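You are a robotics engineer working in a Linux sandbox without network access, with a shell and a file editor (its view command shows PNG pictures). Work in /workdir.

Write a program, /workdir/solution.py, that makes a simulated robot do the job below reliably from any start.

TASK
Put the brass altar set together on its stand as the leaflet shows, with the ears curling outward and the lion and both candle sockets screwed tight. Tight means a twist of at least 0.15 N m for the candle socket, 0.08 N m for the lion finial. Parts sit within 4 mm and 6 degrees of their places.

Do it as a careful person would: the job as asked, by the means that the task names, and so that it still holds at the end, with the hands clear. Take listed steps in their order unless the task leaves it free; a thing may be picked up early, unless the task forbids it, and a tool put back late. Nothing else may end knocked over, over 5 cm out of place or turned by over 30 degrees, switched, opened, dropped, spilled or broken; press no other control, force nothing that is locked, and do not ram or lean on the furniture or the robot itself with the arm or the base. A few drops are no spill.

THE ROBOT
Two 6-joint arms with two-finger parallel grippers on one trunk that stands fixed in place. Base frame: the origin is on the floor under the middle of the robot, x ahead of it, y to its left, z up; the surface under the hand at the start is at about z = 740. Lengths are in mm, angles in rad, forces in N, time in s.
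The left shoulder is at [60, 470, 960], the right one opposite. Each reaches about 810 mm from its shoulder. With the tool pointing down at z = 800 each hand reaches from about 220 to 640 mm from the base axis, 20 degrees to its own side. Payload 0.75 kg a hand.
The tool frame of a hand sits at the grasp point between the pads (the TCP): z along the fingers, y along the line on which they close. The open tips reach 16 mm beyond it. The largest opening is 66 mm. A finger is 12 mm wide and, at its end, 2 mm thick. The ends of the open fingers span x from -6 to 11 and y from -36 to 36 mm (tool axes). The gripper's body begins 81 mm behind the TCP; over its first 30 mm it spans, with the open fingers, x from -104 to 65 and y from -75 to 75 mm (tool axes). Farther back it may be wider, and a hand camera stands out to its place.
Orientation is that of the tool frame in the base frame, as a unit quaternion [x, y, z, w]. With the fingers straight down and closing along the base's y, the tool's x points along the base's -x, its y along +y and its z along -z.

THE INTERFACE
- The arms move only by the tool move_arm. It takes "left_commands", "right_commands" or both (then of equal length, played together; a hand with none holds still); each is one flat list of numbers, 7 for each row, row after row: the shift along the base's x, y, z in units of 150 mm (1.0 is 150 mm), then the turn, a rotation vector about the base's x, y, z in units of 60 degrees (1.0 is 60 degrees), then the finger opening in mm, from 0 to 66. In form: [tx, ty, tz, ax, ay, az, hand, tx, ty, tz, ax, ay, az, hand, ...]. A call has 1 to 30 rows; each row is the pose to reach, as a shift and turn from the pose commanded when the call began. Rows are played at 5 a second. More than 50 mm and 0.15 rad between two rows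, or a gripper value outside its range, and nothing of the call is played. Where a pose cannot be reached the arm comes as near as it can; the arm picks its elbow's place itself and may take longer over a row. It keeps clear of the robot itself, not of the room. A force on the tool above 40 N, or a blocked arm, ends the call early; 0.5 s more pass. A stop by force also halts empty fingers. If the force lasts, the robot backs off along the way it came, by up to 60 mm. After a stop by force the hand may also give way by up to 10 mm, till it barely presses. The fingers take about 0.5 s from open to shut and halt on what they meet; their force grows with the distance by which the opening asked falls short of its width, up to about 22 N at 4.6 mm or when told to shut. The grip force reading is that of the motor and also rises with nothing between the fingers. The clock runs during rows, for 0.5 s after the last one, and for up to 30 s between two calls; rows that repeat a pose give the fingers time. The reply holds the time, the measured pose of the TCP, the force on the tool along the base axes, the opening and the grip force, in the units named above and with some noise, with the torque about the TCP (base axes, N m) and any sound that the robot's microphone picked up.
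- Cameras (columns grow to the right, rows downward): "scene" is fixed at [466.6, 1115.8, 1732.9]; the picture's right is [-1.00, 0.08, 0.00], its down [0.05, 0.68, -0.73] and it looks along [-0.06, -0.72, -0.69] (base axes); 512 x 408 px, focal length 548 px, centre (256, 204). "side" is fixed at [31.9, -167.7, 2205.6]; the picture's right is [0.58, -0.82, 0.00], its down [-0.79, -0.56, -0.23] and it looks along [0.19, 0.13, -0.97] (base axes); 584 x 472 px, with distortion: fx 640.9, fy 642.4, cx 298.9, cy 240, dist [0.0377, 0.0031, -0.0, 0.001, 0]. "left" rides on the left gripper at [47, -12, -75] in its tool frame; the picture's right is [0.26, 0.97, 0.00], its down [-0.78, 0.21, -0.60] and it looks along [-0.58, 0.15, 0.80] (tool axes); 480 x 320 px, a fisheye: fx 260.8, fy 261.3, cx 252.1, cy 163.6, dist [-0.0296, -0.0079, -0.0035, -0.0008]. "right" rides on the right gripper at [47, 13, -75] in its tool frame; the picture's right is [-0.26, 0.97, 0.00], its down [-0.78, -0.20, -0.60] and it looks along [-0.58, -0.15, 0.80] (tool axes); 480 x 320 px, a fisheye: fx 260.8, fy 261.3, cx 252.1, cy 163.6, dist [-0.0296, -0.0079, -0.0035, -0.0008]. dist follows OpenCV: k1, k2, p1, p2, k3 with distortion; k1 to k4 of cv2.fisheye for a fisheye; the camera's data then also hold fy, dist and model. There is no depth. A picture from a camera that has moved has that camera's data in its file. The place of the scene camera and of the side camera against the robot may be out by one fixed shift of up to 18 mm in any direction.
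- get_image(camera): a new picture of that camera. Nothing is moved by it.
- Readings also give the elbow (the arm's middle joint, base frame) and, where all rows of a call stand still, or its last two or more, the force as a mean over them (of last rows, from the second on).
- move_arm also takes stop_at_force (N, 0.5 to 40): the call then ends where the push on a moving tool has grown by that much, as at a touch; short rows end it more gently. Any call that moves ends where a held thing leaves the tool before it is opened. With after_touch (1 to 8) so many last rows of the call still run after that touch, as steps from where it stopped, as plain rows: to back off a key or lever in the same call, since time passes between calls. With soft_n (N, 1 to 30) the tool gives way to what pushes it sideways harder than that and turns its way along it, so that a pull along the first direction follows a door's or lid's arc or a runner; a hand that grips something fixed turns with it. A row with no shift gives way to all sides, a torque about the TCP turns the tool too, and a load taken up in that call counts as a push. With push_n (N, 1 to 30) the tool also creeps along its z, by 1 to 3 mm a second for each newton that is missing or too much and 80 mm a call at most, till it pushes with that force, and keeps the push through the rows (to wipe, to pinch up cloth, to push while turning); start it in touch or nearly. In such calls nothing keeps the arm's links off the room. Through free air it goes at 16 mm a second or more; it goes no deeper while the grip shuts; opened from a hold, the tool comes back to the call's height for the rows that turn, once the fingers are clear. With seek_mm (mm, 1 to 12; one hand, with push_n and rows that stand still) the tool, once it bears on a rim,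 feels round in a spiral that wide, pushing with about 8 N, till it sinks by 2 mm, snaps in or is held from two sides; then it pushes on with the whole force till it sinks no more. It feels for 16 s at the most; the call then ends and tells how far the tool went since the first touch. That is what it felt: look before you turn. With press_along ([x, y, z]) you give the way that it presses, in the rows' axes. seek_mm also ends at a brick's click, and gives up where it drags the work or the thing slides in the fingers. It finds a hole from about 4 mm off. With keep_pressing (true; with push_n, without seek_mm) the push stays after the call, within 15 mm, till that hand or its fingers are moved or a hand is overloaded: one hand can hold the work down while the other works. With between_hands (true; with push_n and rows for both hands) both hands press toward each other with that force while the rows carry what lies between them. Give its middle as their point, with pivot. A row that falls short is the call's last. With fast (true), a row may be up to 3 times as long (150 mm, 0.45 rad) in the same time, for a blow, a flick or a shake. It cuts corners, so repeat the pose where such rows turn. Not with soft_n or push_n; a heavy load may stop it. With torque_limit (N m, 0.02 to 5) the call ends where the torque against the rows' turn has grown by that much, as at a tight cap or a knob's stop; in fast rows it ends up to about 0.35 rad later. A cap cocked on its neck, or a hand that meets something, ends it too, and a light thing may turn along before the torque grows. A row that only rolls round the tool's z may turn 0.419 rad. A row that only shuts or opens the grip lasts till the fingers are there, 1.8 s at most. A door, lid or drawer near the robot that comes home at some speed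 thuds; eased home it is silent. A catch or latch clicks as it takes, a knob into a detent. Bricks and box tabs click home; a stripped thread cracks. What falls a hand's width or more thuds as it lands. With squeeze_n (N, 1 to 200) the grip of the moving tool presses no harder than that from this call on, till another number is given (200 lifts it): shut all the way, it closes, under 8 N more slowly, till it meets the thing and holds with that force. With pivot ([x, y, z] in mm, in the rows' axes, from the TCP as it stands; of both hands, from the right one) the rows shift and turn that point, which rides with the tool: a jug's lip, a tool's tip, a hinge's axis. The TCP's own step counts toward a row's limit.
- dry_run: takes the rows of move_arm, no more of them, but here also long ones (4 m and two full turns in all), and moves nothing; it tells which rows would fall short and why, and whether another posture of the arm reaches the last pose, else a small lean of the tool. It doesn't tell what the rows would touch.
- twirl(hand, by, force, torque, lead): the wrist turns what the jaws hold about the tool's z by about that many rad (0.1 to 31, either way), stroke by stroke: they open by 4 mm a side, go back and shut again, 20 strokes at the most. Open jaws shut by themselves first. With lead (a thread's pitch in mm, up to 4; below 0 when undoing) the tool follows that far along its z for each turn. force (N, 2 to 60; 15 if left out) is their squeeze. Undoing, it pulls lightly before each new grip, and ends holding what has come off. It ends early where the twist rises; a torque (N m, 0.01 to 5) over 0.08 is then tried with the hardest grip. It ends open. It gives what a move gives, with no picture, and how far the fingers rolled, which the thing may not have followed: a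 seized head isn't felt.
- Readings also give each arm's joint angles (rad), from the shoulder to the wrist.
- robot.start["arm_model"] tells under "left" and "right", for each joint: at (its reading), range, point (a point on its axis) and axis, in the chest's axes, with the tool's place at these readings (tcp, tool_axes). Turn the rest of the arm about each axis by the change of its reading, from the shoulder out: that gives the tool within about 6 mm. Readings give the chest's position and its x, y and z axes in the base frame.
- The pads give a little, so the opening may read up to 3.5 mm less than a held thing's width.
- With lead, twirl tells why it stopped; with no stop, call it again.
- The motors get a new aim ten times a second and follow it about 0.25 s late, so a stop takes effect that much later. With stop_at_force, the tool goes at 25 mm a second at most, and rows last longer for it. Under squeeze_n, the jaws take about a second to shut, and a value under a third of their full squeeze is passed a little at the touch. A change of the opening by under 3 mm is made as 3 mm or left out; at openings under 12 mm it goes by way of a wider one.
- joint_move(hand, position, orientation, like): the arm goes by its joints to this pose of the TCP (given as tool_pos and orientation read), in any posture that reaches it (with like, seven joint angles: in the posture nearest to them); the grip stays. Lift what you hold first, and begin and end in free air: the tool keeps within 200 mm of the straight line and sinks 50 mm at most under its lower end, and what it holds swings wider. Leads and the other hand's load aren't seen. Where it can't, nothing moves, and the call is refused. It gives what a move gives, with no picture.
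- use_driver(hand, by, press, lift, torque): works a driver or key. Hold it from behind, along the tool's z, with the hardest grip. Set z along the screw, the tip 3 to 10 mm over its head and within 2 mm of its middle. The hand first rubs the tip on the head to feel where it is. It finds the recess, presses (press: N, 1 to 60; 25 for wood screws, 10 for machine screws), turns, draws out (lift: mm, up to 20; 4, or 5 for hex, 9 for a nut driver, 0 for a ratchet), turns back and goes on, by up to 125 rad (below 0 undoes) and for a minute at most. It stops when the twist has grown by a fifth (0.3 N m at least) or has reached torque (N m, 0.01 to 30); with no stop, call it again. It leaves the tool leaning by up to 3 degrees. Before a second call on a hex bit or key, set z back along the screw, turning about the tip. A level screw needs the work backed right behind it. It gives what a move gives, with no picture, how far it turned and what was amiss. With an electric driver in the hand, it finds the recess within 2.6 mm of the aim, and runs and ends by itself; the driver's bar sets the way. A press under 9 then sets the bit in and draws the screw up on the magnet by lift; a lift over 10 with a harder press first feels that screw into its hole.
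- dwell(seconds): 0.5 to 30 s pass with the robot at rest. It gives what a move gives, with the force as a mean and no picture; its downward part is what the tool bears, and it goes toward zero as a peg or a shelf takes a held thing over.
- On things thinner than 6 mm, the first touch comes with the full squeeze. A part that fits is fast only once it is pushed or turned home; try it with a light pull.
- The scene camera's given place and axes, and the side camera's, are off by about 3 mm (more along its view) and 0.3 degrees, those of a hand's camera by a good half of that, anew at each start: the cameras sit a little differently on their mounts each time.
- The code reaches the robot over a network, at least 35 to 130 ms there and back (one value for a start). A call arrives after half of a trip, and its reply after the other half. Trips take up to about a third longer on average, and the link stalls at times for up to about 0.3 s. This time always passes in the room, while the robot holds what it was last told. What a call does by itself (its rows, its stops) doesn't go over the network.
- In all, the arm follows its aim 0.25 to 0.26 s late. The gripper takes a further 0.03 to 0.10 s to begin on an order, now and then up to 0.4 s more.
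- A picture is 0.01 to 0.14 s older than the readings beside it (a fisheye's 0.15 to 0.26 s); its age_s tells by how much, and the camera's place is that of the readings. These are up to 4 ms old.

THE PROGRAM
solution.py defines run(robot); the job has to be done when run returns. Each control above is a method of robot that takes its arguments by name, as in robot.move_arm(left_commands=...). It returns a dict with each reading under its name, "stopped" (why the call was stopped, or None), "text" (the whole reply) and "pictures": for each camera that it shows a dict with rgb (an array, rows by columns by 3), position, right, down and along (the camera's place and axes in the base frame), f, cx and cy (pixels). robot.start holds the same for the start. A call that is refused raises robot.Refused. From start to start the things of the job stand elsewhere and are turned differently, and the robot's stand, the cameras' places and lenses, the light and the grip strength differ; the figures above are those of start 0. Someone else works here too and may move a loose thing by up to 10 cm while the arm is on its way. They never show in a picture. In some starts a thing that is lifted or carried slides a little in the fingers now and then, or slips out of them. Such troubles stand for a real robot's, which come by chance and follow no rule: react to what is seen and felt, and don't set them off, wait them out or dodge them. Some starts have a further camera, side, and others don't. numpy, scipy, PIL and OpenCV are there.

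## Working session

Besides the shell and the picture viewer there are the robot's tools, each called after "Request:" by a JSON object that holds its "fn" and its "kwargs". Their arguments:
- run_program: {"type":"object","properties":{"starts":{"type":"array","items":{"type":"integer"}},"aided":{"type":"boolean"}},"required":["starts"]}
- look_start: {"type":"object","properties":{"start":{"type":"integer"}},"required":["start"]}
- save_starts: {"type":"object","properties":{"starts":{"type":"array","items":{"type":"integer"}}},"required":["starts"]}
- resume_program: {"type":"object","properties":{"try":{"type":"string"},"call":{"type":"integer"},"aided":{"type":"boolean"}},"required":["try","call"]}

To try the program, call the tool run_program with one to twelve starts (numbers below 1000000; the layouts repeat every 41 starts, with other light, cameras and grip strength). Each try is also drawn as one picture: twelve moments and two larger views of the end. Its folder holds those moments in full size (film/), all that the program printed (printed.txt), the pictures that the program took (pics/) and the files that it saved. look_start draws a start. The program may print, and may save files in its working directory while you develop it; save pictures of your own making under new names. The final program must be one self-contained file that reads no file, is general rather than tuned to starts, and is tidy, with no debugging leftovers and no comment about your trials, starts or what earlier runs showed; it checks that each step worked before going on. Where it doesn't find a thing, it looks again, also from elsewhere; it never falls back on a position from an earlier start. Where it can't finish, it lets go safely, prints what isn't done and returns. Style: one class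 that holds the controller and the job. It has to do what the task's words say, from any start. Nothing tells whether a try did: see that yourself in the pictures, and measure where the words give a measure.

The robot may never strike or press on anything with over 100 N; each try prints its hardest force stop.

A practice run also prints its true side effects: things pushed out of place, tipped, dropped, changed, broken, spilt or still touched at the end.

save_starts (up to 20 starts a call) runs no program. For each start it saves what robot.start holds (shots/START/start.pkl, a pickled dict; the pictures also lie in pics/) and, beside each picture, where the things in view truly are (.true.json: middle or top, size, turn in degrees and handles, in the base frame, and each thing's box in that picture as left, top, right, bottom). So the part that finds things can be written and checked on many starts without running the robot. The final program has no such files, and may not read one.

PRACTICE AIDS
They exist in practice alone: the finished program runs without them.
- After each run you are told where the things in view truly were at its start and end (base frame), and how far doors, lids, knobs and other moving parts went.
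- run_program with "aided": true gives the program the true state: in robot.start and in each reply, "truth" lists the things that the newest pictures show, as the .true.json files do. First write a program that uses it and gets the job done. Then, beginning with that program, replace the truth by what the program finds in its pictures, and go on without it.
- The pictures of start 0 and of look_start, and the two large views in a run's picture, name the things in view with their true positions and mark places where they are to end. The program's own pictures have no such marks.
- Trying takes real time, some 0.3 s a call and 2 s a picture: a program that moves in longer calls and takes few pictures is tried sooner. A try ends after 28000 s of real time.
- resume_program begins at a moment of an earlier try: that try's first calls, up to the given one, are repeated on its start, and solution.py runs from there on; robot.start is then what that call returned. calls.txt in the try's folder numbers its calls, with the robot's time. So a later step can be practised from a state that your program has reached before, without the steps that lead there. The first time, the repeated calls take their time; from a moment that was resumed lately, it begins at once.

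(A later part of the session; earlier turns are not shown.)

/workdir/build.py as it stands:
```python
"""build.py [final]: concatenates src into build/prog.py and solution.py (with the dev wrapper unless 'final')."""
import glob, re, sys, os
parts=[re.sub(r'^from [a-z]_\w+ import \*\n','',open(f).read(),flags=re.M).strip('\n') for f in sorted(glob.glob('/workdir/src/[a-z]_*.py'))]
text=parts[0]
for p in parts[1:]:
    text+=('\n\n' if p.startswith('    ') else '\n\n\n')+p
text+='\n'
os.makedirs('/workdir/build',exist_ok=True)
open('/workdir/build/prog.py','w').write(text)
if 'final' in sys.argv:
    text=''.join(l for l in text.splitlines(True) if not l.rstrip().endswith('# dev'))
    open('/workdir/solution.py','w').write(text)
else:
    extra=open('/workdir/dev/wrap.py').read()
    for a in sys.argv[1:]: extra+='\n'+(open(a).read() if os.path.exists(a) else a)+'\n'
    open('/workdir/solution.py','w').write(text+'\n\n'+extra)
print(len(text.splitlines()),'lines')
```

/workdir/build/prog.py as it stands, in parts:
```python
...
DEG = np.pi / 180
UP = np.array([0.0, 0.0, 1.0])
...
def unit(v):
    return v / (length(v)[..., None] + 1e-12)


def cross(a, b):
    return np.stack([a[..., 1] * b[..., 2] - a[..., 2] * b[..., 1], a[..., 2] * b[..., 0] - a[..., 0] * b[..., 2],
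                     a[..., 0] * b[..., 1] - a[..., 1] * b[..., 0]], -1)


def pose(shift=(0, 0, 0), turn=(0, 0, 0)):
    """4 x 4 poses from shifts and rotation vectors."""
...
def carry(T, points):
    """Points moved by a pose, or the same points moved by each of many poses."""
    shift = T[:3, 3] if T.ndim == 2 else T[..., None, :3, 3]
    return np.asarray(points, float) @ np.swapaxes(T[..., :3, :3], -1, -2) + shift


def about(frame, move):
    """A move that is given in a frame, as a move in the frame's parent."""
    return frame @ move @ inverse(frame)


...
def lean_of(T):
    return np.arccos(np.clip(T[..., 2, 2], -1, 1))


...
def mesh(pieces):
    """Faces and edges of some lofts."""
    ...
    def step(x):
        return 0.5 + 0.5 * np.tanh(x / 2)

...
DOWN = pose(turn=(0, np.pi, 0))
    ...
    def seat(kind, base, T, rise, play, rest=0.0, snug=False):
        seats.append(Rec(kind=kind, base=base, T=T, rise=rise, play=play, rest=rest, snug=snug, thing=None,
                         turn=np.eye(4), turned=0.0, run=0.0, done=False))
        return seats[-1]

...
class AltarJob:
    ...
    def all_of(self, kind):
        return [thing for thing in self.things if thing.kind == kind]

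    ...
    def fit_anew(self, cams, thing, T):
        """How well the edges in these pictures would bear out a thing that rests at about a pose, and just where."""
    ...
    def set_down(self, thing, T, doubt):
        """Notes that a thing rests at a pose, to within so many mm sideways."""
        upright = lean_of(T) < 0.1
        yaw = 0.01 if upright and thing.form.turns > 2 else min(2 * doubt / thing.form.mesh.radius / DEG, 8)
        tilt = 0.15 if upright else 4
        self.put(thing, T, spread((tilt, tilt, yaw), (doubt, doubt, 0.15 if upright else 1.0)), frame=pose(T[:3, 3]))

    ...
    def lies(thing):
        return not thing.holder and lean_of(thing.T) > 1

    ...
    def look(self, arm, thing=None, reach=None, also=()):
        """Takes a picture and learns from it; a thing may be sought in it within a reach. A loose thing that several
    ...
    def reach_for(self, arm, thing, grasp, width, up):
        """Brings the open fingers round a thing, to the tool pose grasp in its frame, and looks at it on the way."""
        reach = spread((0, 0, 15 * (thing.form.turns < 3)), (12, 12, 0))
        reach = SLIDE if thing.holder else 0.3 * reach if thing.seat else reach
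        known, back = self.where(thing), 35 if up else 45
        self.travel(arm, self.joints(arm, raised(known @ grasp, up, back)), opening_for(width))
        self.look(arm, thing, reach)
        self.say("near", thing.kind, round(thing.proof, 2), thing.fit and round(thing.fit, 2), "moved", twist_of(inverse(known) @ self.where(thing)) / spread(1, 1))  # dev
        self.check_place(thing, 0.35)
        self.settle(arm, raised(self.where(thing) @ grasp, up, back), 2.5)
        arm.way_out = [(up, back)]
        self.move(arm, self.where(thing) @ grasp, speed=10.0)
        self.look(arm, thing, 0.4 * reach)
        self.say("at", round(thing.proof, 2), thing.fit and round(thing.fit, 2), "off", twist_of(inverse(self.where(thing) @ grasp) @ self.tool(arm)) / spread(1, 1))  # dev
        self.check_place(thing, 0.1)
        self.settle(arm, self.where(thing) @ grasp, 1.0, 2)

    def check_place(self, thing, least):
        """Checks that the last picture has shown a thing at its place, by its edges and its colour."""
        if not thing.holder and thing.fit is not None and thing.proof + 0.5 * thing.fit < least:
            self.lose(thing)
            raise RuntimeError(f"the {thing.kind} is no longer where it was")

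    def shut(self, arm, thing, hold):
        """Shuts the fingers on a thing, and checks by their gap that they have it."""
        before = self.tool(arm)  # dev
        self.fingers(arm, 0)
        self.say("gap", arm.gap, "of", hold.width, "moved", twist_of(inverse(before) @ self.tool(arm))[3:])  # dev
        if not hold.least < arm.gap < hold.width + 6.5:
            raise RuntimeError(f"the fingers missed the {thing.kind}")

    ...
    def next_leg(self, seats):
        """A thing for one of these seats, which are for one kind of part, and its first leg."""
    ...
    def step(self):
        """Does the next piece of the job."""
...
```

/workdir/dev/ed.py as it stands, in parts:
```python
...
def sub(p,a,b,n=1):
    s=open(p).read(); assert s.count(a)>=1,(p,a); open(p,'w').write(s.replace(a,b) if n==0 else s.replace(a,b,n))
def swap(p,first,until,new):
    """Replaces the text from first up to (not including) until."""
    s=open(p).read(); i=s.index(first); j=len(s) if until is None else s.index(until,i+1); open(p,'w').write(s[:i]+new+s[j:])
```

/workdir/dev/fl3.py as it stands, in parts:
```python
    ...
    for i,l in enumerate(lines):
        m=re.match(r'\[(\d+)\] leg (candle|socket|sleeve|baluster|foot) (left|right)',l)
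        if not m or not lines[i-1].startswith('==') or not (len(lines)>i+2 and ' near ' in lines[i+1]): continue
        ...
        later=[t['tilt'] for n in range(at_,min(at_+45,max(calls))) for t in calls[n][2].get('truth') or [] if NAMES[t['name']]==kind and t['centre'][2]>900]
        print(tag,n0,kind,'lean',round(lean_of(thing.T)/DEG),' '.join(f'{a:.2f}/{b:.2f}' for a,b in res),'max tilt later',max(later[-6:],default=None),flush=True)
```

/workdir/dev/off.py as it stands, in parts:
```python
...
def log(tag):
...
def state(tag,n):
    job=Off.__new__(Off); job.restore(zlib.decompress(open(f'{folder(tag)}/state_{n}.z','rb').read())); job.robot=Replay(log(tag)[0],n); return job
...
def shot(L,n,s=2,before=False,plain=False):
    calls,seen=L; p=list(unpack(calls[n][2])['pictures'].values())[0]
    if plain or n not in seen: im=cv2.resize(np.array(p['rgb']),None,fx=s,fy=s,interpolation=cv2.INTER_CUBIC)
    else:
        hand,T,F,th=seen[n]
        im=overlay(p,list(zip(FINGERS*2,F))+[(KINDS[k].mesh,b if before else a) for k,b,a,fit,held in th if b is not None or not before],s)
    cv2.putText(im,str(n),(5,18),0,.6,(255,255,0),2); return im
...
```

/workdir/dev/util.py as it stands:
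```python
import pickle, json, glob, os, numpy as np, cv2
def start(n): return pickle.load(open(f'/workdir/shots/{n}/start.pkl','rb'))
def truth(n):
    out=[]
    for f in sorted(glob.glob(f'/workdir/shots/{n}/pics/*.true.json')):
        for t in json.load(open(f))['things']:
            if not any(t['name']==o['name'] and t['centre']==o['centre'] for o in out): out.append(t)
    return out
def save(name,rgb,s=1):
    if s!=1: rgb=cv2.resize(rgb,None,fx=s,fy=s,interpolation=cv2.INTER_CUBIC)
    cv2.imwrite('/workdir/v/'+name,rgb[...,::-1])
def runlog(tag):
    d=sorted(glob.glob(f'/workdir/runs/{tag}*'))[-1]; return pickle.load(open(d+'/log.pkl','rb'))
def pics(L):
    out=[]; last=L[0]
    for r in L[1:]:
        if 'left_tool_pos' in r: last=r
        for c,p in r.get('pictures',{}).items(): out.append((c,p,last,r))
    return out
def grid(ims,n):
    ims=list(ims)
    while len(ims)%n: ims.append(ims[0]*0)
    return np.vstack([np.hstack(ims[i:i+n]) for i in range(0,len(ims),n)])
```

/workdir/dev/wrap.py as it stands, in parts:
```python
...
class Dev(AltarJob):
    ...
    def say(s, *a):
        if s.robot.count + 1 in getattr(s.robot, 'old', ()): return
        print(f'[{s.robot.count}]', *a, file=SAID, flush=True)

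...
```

```bash
cd /workdir/dev; export OMP_NUM_THREADS=1; cat ed.py; python - <<'E'
from ed import *
sub(G,'''        self.look(arm, thing, reach)
        self.say("near"''','''        first = self.look(arm, thing, reach)
        self.say("near"''')
sub(G,'''        self.look(arm, thing, 0.4 * reach)
        self.say("at"''','''        second = self.look(arm, thing, 0.4 * reach)
        self.say("at"''')
sub(G,'''        self.check_place(thing, 0.1)
''','''        self.check_place(thing, 0.1)
        if thing.form.turns > 2 and self.lies(thing):
            self.check_ends([first, second], thing)
''')
sub(G,'''    def shut(self, arm, thing, hold):''','''    def check_ends(self, cams, thing):
        """Checks in close pictures that a round part which lies, or leans on something, points as it was thought to."""
        T, middle = thing.T, pose(carry(thing.T, thing.form.mesh.middle))
        end_for_end = pose(turn=np.pi * unit(cross(T[:3, 2], cross(UP, T[:3, 2]))))
        proof, other_way = self.fit_anew(cams, thing, about(middle, end_for_end) @ T)
        if proof > self.fit_anew(cams, thing, T)[0] + 0.06:
            self.set_down(thing, other_way, 2.0)
            raise RuntimeError(f"the {thing.kind} points the other way")

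    def shut(self, arm, thing, hold):''')
E
cd ..; python build.py "WALL=20000"; cd dev; python - <<'E'
from off import *
for tag,n in (('042_start118',630),('042_start118',549),('042_start113',634),('042_start114',605),('042_start114',625)):
    job=state(tag,n); job.say=lambda *a: print('   ',*a)
    print(tag,n)
    try: job.step()
    except Exception as e: print('  ->',type(e).__name__,e)
    if 'other way' in str(locals().get('e','')): pass
    if (tag,n)==('042_start118',630):
        c=[t for t in job.all_of('candle') if not t.seat][0]; print('  lean',lean_of(c.T)/DEG, c.T[:3,3])
        seats=[s for s in job.seats if s.kind=='candle' and not s.done]
        t,leg=job.next_leg(seats); print('  next',leg.cost,leg.arm.hand,round(lean_of(leg.hold.T@DOWN)/DEG),leg.hold.width,leg.seat.base is None if hasattr(leg,'seat') else 'swap')
E
```

```text
A,B,C,D,E,F,G=['/workdir/src/'+f for f in 'a_geom.py b_see.py c_arm.py d_parts.py e_job.py f_plan.py g_work.py'.split()]
def sub(p,a,b,n=1):
    s=open(p).read(); assert s.count(a)>=1,(p,a); open(p,'w').write(s.replace(a,b) if n==0 else s.replace(a,b,n))
def swap(p,first,until,new):
    """Replaces the text from first up to (not including) until."""
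    s=open(p).read(); i=s.index(first); j=len(s) if until is None else s.index(until,i+1); open(p,'w').write(s[:i]+new+s[j:])
2293 lines
042_start118 630
    leg candle left cost 3.16 pitch 105.0 width 16 
    near candle 0.78 0.85 moved [ 1.48 -7.62 -1.82 -0.86  0.66 -0.27]
    at 0.71 0.67 off [ 0.5   2.37 -0.87  0.54  1.61  0.75]
  -> RuntimeError the candle points the other way
  lean 113.0891969363922 [ 250.17 -146.79  775.48]
  next 1.7277607081168191 left 90 16 False
042_start118 549
    leg socket right cost 0.6 pitch 45.0 width 27 
    near socket 0.89 0.87 moved [ 0.28 -0.37  0.2   0.37  0.1   0.14]
    at 0.72 0.74 off [ 0.08 -0.12  0.06 -0.55  0.13 -0.42]
    gap 26.7 of 27 moved [-0.27  0.16  0.1 ]
    held 0.76 in hand [-0.07  0.59  0.21 -0.4  -0.05 -0.78] gap 26.7
    view 0.74 0.26 251.0 cos 0.05 changed [ 0.16  0.1  -0.33]
    hover [-0.18  0.4   3.68] lean 0.7
    lowered off [-0.16 -0.05  4.2 ] lean 0.5 press 0.0 F [-0.06 -0.68  3.96] proof 0.63
    left off [ 0.03  0.42  0.28  0.18 -0.1   3.96] proof 1.05
042_start113 634
    leg candle right cost 2.2 pitch 75.0 width 16 
    near candle 1.25 0.88 moved [-0.46 -1.4  -0.74  0.39 -0.28  0.5 ]
    at 1.14 0.86 off [-0.77  0.43  0.14 -1.78  1.19  1.04]
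    gap 14.8 of 16 moved [ 0.61 -0.51  0.03]
    held 1.13 in hand [-0.7   0.19  0.24 -0.85 -0.51  0.57] gap 14.8
    view 1.05 0.5 178.0 cos -0.07 changed [-0.12 -0.51 -0.94]
    hover [-0.71  2.42  3.48] lean 0.4
    hover [0.43 1.29 2.79] lean 0.5
    hover [0.92 1.07 2.74] lean 0.5
    lowered off [ 0.91 -0.09 12.34] lean 0.3 press 0.0 F [ 3.34  7.04 -0.69] proof 1.01
    lowered off [-0.16 -0.4  11.63] lean 0.4 press 4.0 F [-3.82 -7.56  5.08] proof 1.05
    lowered off [-0.01 -0.52  9.2 ] lean 0.5 press 8.0 F [-4.03 -7.33  6.47] proof 1.08
    lowered off [-0.22 -0.93  1.04] lean 1.1 press 12.0 F [-0.1   2.57  6.59] proof 1.05
    left off [ 0.28  0.1  -0.   -0.37 -0.07  1.17] proof 1.12
042_start114 605
    leg candle right cost 8.81 pitch 124.0 width 52 relay
    near candle 1.2 0.92 moved [-3.63 -2.43 -1.06 -0.22  0.14  0.3 ]
    at 0.68 0.67 off [-2.15 -0.51  1.21  1.6   1.27  1.18]
  -> RuntimeError the candle points the other way
042_start114 625
    leg candle left cost 3.22 pitch 60.0 width 16 
    near candle 1.37 0.96 moved [-0.17 -1.22 -0.01  0.98 -0.39 -1.  ]
    at 0.77 0.86 off [ 0.1   0.42  0.05 -0.18 -0.25 -0.51]
    gap 14.7 of 16 moved [0.41 0.47 0.94]
    held 1.21 in hand [-0.14 -1.59 -0.14  1.02 -0.   -0.24] gap 14.7
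    view 0.96 0.65 235.0 cos -0.42 changed [0.47 0.82 0.34]
    hover [-0.71  0.68  3.51] lean 0.1
    lowered off [ 0.08 -0.05 11.93] lean 0.4 press 0.0 F [0.88 0.32 5.95] proof 0.82
    lowered off [-0.04 -0.08  9.58] lean 0.4 press 4.0 F [-0.42  0.33  6.67] proof 0.9
    lowered off [-0.07 -0.45  5.68] lean 0.5 press 8.0 F [1.66 0.3  7.58] proof 0.88
    lowered off [-0.45 -0.68  2.19] lean 0.7 press 8.0 F [1.42 0.51 7.43] proof 0.92
    lowered off [-0.53 -1.01  0.24] lean 0.8 press 8.0 F [0.   1.18 9.77] proof 0.92
    left off [ 0.57 -0.77 -0.02  0.64  0.12  0.09] proof 1.07
```

```bash
cd /workdir; grep -n "^\[\(59[0-9]\|6[0-2][0-9]\)\]\|^== \(59\|6[0-2]\)" runs/042_start114/said.txt | cut -c1-160; cd dev; export OMP_NUM_THREADS=1; python - <<'E'
from off import *
for n in (605,):
    job=state('042_start114',n)
    print([(t.T[:3,3].round(),t.T[:3,2].round(2),t.lost) for t in job.all_of('candle')])
import glob
for f in sorted(glob.glob('/workdir/runs/042_start114/state_6[0-3]*.z')):
    n=int(f.split('_')[-1][:-2]); job=state('042_start114',n)
    print(n,[(t.T[:3,3].round(),t.T[:3,2].round(2),t.lost) for t in job.all_of('candle') if not t.seat])
E
```

```text
11:== 61 t=147 cpu=43 ear
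253:[590] lowered off [-0.31  0.5  11.98] lean 0.9 press 0.0 F [5.13 7.82 3.72] proof 0.94
254:[593] lowered off [ 0.21 -0.04 11.04] lean 0.5 press 4.0 F [-4.78 -6.6   2.52] proof 0.93
255:[595] lowered off [0.2  0.06 9.73] lean 0.4 press 8.0 F [-2.68 -3.05  5.37] proof 0.95
256:[597] lowered off [ 0.03 -0.18  5.2 ] lean 0.2 press 12.0 F [-2.62 -2.83  4.79] proof 0.86
257:[599] lowered off [-0.16 -0.45  2.59] lean 0.5 press 12.0 F [1.39 2.75 7.58] proof 0.87
258:[601] lowered off [-0.25 -0.61  0.45] lean 0.3 press 12.0 F [ 1.97  3.84 11.17] proof 0.89
259:[605] left off [-0.13  0.1   0.07 -0.59 -0.75  0.7 ] proof 0.89
260:== 605 t=1294 cpu=134 candle
261:[605] leg candle right cost 8.81 pitch 124.0 width 52 relay
262:[607] near candle 1.2 0.92 moved [-3.63 -2.43 -1.06 -0.22  0.14  0.3 ]
263:[610] at 0.68 0.67 off [-2.15 -0.51  1.21  1.6   1.27  1.18]
264:[612] gap 14.7 of 52 moved [ 0.29  0.41 -0.43]
265:[614] held 0.89 in hand [6.99 0.24 3.43 0.54 4.25 0.45] gap 14.7
266:[620] hover [-0.08  0.01  2.82] lean 91.8
267:[622] lowered off [-0.03 -0.19 -0.43] lean 91.2 press 0.0 F [-5.39 -3.78  7.72] proof 0.64
268:[625] left off [-0.16  0.43  0.29  0.5  -0.31  0.71] proof 1.29
269:== 625 t=1326 cpu=137 candle
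270:[625] leg candle left cost 3.22 pitch 60.0 width 16 
271:[629] near candle 1.37 0.96 moved [-0.17 -1.22 -0.01  0.98 -0.39 -1.  ]
[(array([390., -20., 938.]), array([0.  , 0.01, 1.  ]), False), (array([ 478., -125.,  748.]), array([-0.7 ,  0.72, -0.03]), False)]
605 [(array([ 478., -125.,  748.]), array([-0.7 ,  0.72, -0.03]), False)]
61 [(array([ 231., -172.,  745.]), array([-0., -0.,  1.]), False), (array([ 230., -332.,  745.]), array([ 0., -0.,  1.]), False)]
625 [(array([ 358., -196.,  749.]), array([-0.62,  0.79, -0.04]), False)]
```

```bash
cd /workdir/dev; export OMP_NUM_THREADS=1; python - <<'E'
from off import *
L=log('042_start114')
ims=[shot(L,n,1.4 if 0 else 2,plain=p) for n in (607,610) for p in (True,False)]
im=np.vstack([np.hstack(ims[:2]),np.hstack(ims[2:])])
cv2.imwrite('/workdir/v/fl.png',cv2.resize(im,None,fx=.75,fy=.75,interpolation=cv2.INTER_AREA)[...,::-1])
for n in (605,607,610,614,625,629): print(n,[(t['centre'],t['tilt'],t.get('yaw')) for t in L[0][n][2].get('truth') or [] if t['name']=='altar candle'])
E
```

```text
605 [([388.0, -21.0, 973.0], 0, -169.0), ([447.0, -104.0, 748.0], 90, -133.0)]
607 [([388.0, -21.0, 973.0], 0, -169.0), ([447.0, -104.0, 748.0], 90, -133.0)]
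610 [([388.0, -21.0, 973.0], 0, -169.0), ([447.0, -104.0, 748.0], 90, -133.0)]
614 [([388.0, -21.0, 973.0], 0, -169.0), ([446.0, -105.0, 782.0], 90, -138.0)]
625 [([388.0, -21.0, 973.0], 0, -169.0), ([332.0, -171.0, 748.0], 90, -142.0)]
629 [([388.0, -21.0, 973.0], 0, -169.0), ([332.0, -171.0, 748.0], 90, -142.0)]
```

View /workdir/v/fl.png

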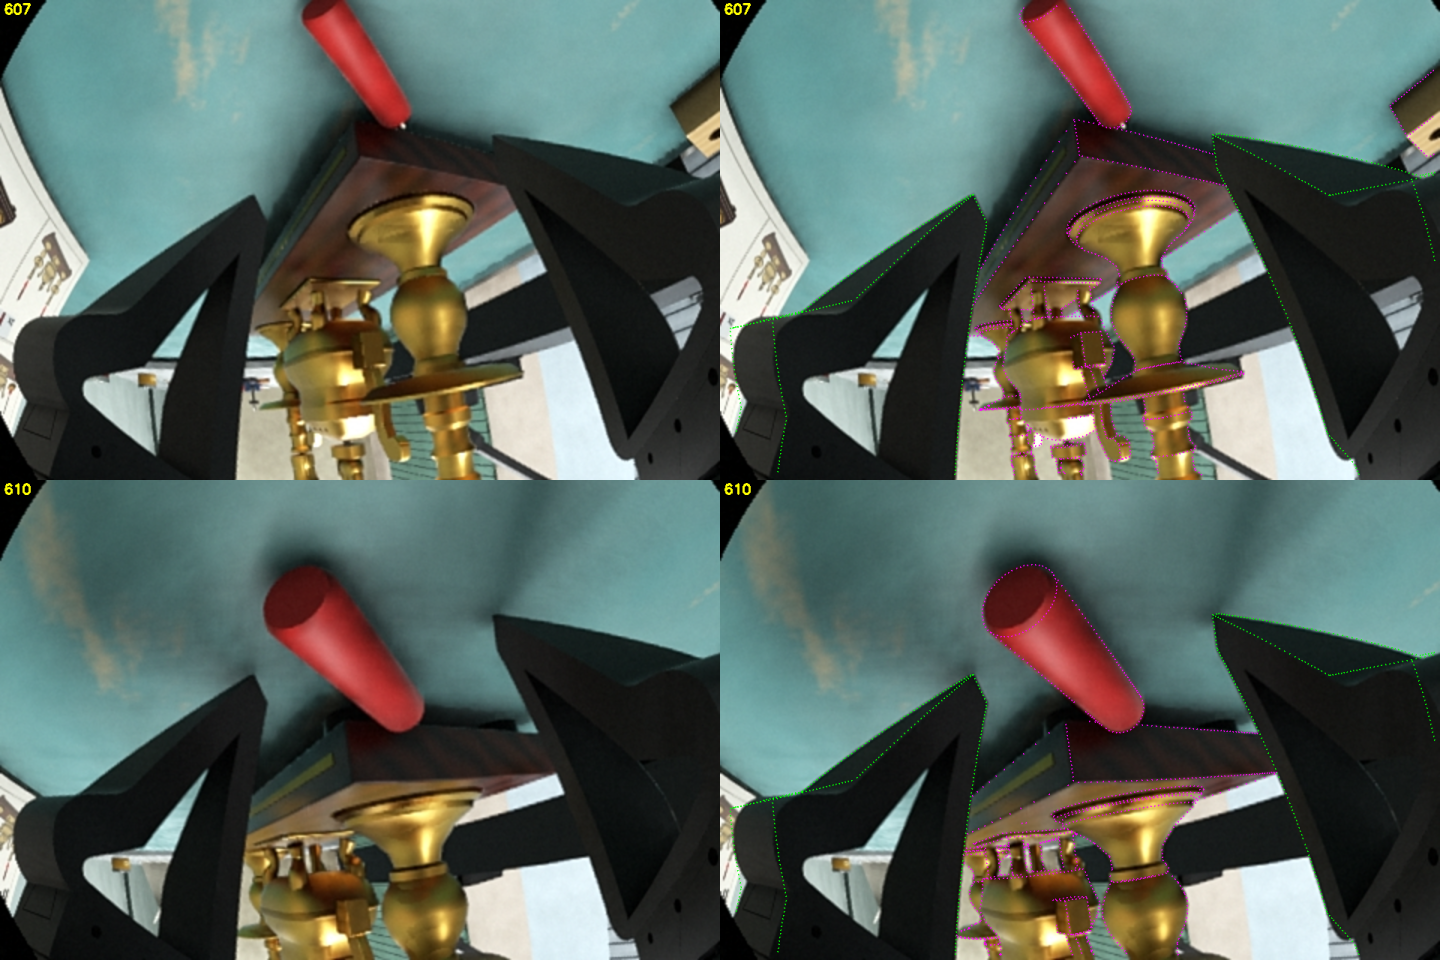

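```bash
cd /workdir/dev; export OMP_NUM_THREADS=1; python - <<'E'
s=open('fl3.py').read()
s=s.replace("(candle|socket|sleeve|baluster|foot)","(candle|sleeve|socket)")
s=s.replace("        print(tag,n0,kind,","        mid=carry(thing.T,thing.form.mesh.middle); cos=[round(float(unit(mid-c.T[:3,3])@thing.T[:3,2]),2) for c in cams]\n        print(tag,n0,kind,cos,")
open('fl4.py','w').write(s)
E
python fl4.py 042 039 029 | grep -v socket
```

```text
042_start112 711 candle [-0.4, -0.37] lean 88 1.31/1.00 1.06/0.82 1.18/0.82 max tilt later 0
042_start113 634 candle [-0.57, -0.75] lean 88 1.25/1.06 1.17/0.97 1.17/1.02 max tilt later 1
042_start114 605 candle [0.65, 0.85] lean 90 1.17/1.31 0.68/0.75 0.87/1.00 max tilt later 1
042_start114 625 candle [-0.22, -0.15] lean 90 1.39/1.11 0.81/0.56 1.10/0.82 max tilt later 1
042_start117 738 candle [-0.53, -0.72] lean 89 1.23/1.04 0.98/0.78 1.07/0.92 max tilt later 1
042_start118 630 candle [0.29, 0.68] lean 66 0.93/1.07 0.72/0.76 0.82/0.92 max tilt later 180
042_start119 722 candle [0.23, 0.38] lean 90 1.16/1.01 0.92/0.85 1.05/0.95 max tilt later 1
039_start103 579 candle [0.52, 0.71] lean 90 1.16/1.12 0.67/0.67 0.85/0.84 max tilt later 0
039_start103 600 candle [-0.2, -0.15] lean 90 1.44/1.19 1.38/1.02 1.39/1.07 max tilt later 0
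039_start104 525 sleeve [-0.15, -0.08] lean 90 0.95/1.02 1.04/1.05 0.99/1.02 max tilt later 1
039_start104 671 candle [0.24, 0.38] lean 90 1.24/1.44 1.15/1.40 1.15/1.37 max tilt later 180
039_start106 487 sleeve [-0.15, -0.09] lean 91 0.97/0.98 1.03/1.03 0.96/0.97 max tilt later 1
039_start106 644 candle [-0.51, -0.71] lean 89 1.19/1.04 1.14/0.95 1.16/0.96 max tilt later 1
039_start107 543 sleeve [-0.32, -0.53] lean 90 0.89/0.91 0.74/0.74 0.78/0.81 max tilt later 180
039_start107 705 candle [-0.35, -0.47] lean 90 0.83/0.68 0.60/0.53 0.61/0.51 max tilt later 0
039_start107 734 candle [-0.75, -0.89] lean 89 1.37/1.13 0.84/0.63 1.08/0.93 max tilt later 1
039_start107 760 candle [-0.2, -0.16] lean 92 1.40/1.14 0.80/0.94 1.29/0.98 max tilt later 2
039_start108 485 sleeve [-0.49, -0.69] lean 90 0.88/0.93 0.79/0.73 0.82/0.79 max tilt later 180
039_start108 660 candle [-0.2, -0.14] lean 91 0.98/0.71 0.68/0.48 0.84/0.59 max tilt later 1
039_start109 502 sleeve [-0.09, -0.15] lean 90 0.98/1.05 0.98/1.01 0.89/0.93 max tilt later 1
039_start109 527 sleeve [-0.15, -0.1] lean 91 1.14/1.14 1.02/1.05 1.03/1.04 max tilt later 1
039_start109 662 candle [-0.22, -0.16] lean 92 1.24/1.02 1.20/0.98 1.19/0.97 max tilt later 1
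039_start110 462 sleeve [0.05, 0.16] lean 90 1.05/1.05 0.97/0.99 0.91/0.91 max tilt later 1
039_start110 627 candle [0.42, 0.61] lean 88 1.18/1.35 0.68/0.89 0.94/1.14 max tilt later 180
039_start110 647 candle [-0.2, -0.15] lean 89 1.09/1.48 1.16/1.35 1.13/1.40 max tilt later 180Traceback (most recent call last):
  File "/workdir/dev/fl4.py", line 22, in <module>
    calls=calls or log(tag)[0]; job.robot=Replay(calls,n0); job.say=lambda *a:None
                   ~~~^^^^^
  File "/workdir/dev/off.py", line 10, in log
    with open(folder(tag)+'/log.pkl','rb') as f:
         ~~~~^^^^^^^^^^^^^^^^^^^^^^^^^^^^^
FileNotFoundError: [Errno 2] No such file or directory: '/workdir/runs/029_start22/log.pkl'
```

```bash
cd /workdir/dev; export OMP_NUM_THREADS=1; python - <<'E'
from ed import *
swap(G,'    def check_ends(self','    def shut(self','''    def check_ends(self, cams, thing):
        """Checks that a round part which lies points the way it was thought to, in close pictures of its side."""
        T, middle = thing.T, carry(thing.T, thing.form.mesh.middle)
        cams = [cam for cam in cams if abs(unit(middle - cam.T[:3, 3]) @ T[:3, 2]) < 0.5]
        if cams:
            end_for_end = pose(turn=np.pi * unit(cross(T[:3, 2], cross(UP, T[:3, 2]))))
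            proof, other_way = self.fit_anew(cams, thing, about(pose(middle), end_for_end) @ T)
            if proof > self.fit_anew(cams, thing, T)[0] + 0.08:
                self.set_down(thing, other_way, 2.0)
                raise RuntimeError(f"the {thing.kind} points the other way")

''')
s=open('fl3.py').read()
i=s.index("        res=[["); j=s.index("        # truth")
s=s[:i]+"""        try: job.check_ends(cams,thing); res='keeps'
        except RuntimeError: res='FLIPS'
"""+s[j:]
s=s.replace("' '.join(f'{a:.2f}/{b:.2f}' for a,b in res)","res")
open('fl4.py','w').write(s)
E
cd ..; python build.py "WALL=20000"; cd dev; python fl4.py 042 039 041 > /tmp/fl4.txt; wc -l /tmp/fl4.txt; grep "FLIPS\|later 180" /tmp/fl4.txt
```

```text
2295 lines
60 /tmp/fl4.txt
042_start118 630 candle lean 114 FLIPS max tilt later 180
039_start104 671 candle lean 88 FLIPS max tilt later 180
039_start107 543 sleeve lean 90 keeps max tilt later 180
039_start108 485 sleeve lean 90 keeps max tilt later 180
039_start110 627 candle lean 87 FLIPS max tilt later 180
039_start110 647 candle lean 90 FLIPS max tilt later 180
```

```bash
cd /workdir; export OMP_NUM_THREADS=1; cat build.py; python build.py final; cp solution.py old/solution043.py; rm -rf old/src043; cp -r src old/src043; md5sum solution.py; awk 'length>120' solution.py | wc -l; grep -n "# dev\|self.say\|self.mark\|open(\|pickle\|truth" solution.py; python -m pyflakes solution.py 2>&1 | head; python -c "import solution; print(solution.run)"; head -40 solution.py
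```

```text
"""build.py [final]: concatenates src into build/prog.py and solution.py (with the dev wrapper unless 'final')."""
import glob, re, sys, os
parts=[re.sub(r'^from [a-z]_\w+ import \*\n','',open(f).read(),flags=re.M).strip('\n') for f in sorted(glob.glob('/workdir/src/[a-z]_*.py'))]
text=parts[0]
for p in parts[1:]:
    text+=('\n\n' if p.startswith('    ') else '\n\n\n')+p
text+='\n'
os.makedirs('/workdir/build',exist_ok=True)
open('/workdir/build/prog.py','w').write(text)
if 'final' in sys.argv:
    text=''.join(l for l in text.splitlines(True) if not l.rstrip().endswith('# dev'))
    open('/workdir/solution.py','w').write(text)
else:
    extra=open('/workdir/dev/wrap.py').read()
    for a in sys.argv[1:]: extra+='\n'+(open(a).read() if os.path.exists(a) else a)+'\n'
    open('/workdir/solution.py','w').write(text+'\n\n'+extra)
print(len(text.splitlines()),'lines')
2267 lines
c5e38b10937017c10e62f976e4626204  solution.py
0
python3.13: No module named pyflakes
<function run at 0x7f79e8e06520>
"""Puts the brass altar set together on its stand.

The hand cameras find the parts by their outlines. Every picture also goes into one Kalman filter that holds the
parts' poses and the errors of both arms, so that a held part can be brought to its seat within a millimetre.
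Lengths are in mm and angles in rad. A twist is three turns followed by three shifts.
"""
import contextlib
import itertools
from types import SimpleNamespace as Rec

import cv2
import numpy as np
from scipy import ndimage
from scipy.linalg import block_diag
from scipy.spatial.distance import cdist
from scipy.spatial.transform import Rotation

DEG = np.pi / 180
UP = np.array([0.0, 0.0, 1.0])
TABLE_Z = 740.0
HANDS = ("left", "right")


# ---------------------------------------------------------------- poses and cameras

def length(v):
    return np.linalg.norm(v, axis=-1)


def unit(v):
    return v / (length(v)[..., None] + 1e-12)


def cross(a, b):
    return np.stack([a[..., 1] * b[..., 2] - a[..., 2] * b[..., 1], a[..., 2] * b[..., 0] - a[..., 0] * b[..., 2],
                     a[..., 0] * b[..., 1] - a[..., 1] * b[..., 0]], -1)


def pose(shift=(0, 0, 0), turn=(0, 0, 0)):
    """4 x 4 poses from shifts and rotation vectors."""
```

```bash
cd /workdir; python - <<'E'
import ast,re,builtins
src=open('solution.py').read(); t=ast.parse(src)
names=[n.id for n in ast.walk(t) if isinstance(n,ast.Name) and isinstance(n.ctx,ast.Load)]+[n.attr for n in ast.walk(t) if isinstance(n,ast.Attribute)]
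for n in ast.walk(t):
    if isinstance(n,ast.FunctionDef):
        if n.name not in names and n.name not in('run','__init__'): print('unused def',n.name)
        st={x.id for x in ast.walk(n) if isinstance(x,ast.Name) and isinstance(x.ctx,ast.Store)}|{a.arg for a in n.args.args}
        ld={x.id for x in ast.walk(n) if isinstance(x,ast.Name) and isinstance(x.ctx,ast.Load)}
        u=st-ld-{'_','self'}
        if u: print('unused in',n.name,u)
for n in t.body:
    if isinstance(n,ast.Assign):
        for x in ast.walk(n):
            if isinstance(x,ast.Name) and isinstance(x.ctx,ast.Store) and x.id not in names: print('unused const',x.id)
stored={x.id for x in ast.walk(t) if isinstance(x,ast.Name) and isinstance(x.ctx,ast.Store)}|{x.name for x in ast.walk(t) if isinstance(x,(ast.FunctionDef,ast.ClassDef))}|{x.arg for x in ast.walk(t) if isinstance(x,ast.arg)}|{(a.asname or a.name) for x in ast.walk(t) if isinstance(x,(ast.Import,ast.ImportFrom)) for a in x.names}|set(dir(builtins))|{'mishap'}
print('undefined',{x.id for x in ast.walk(t) if isinstance(x,ast.Name)}-stored)
E
```

```text
unused const OTHER
undefined set()
```

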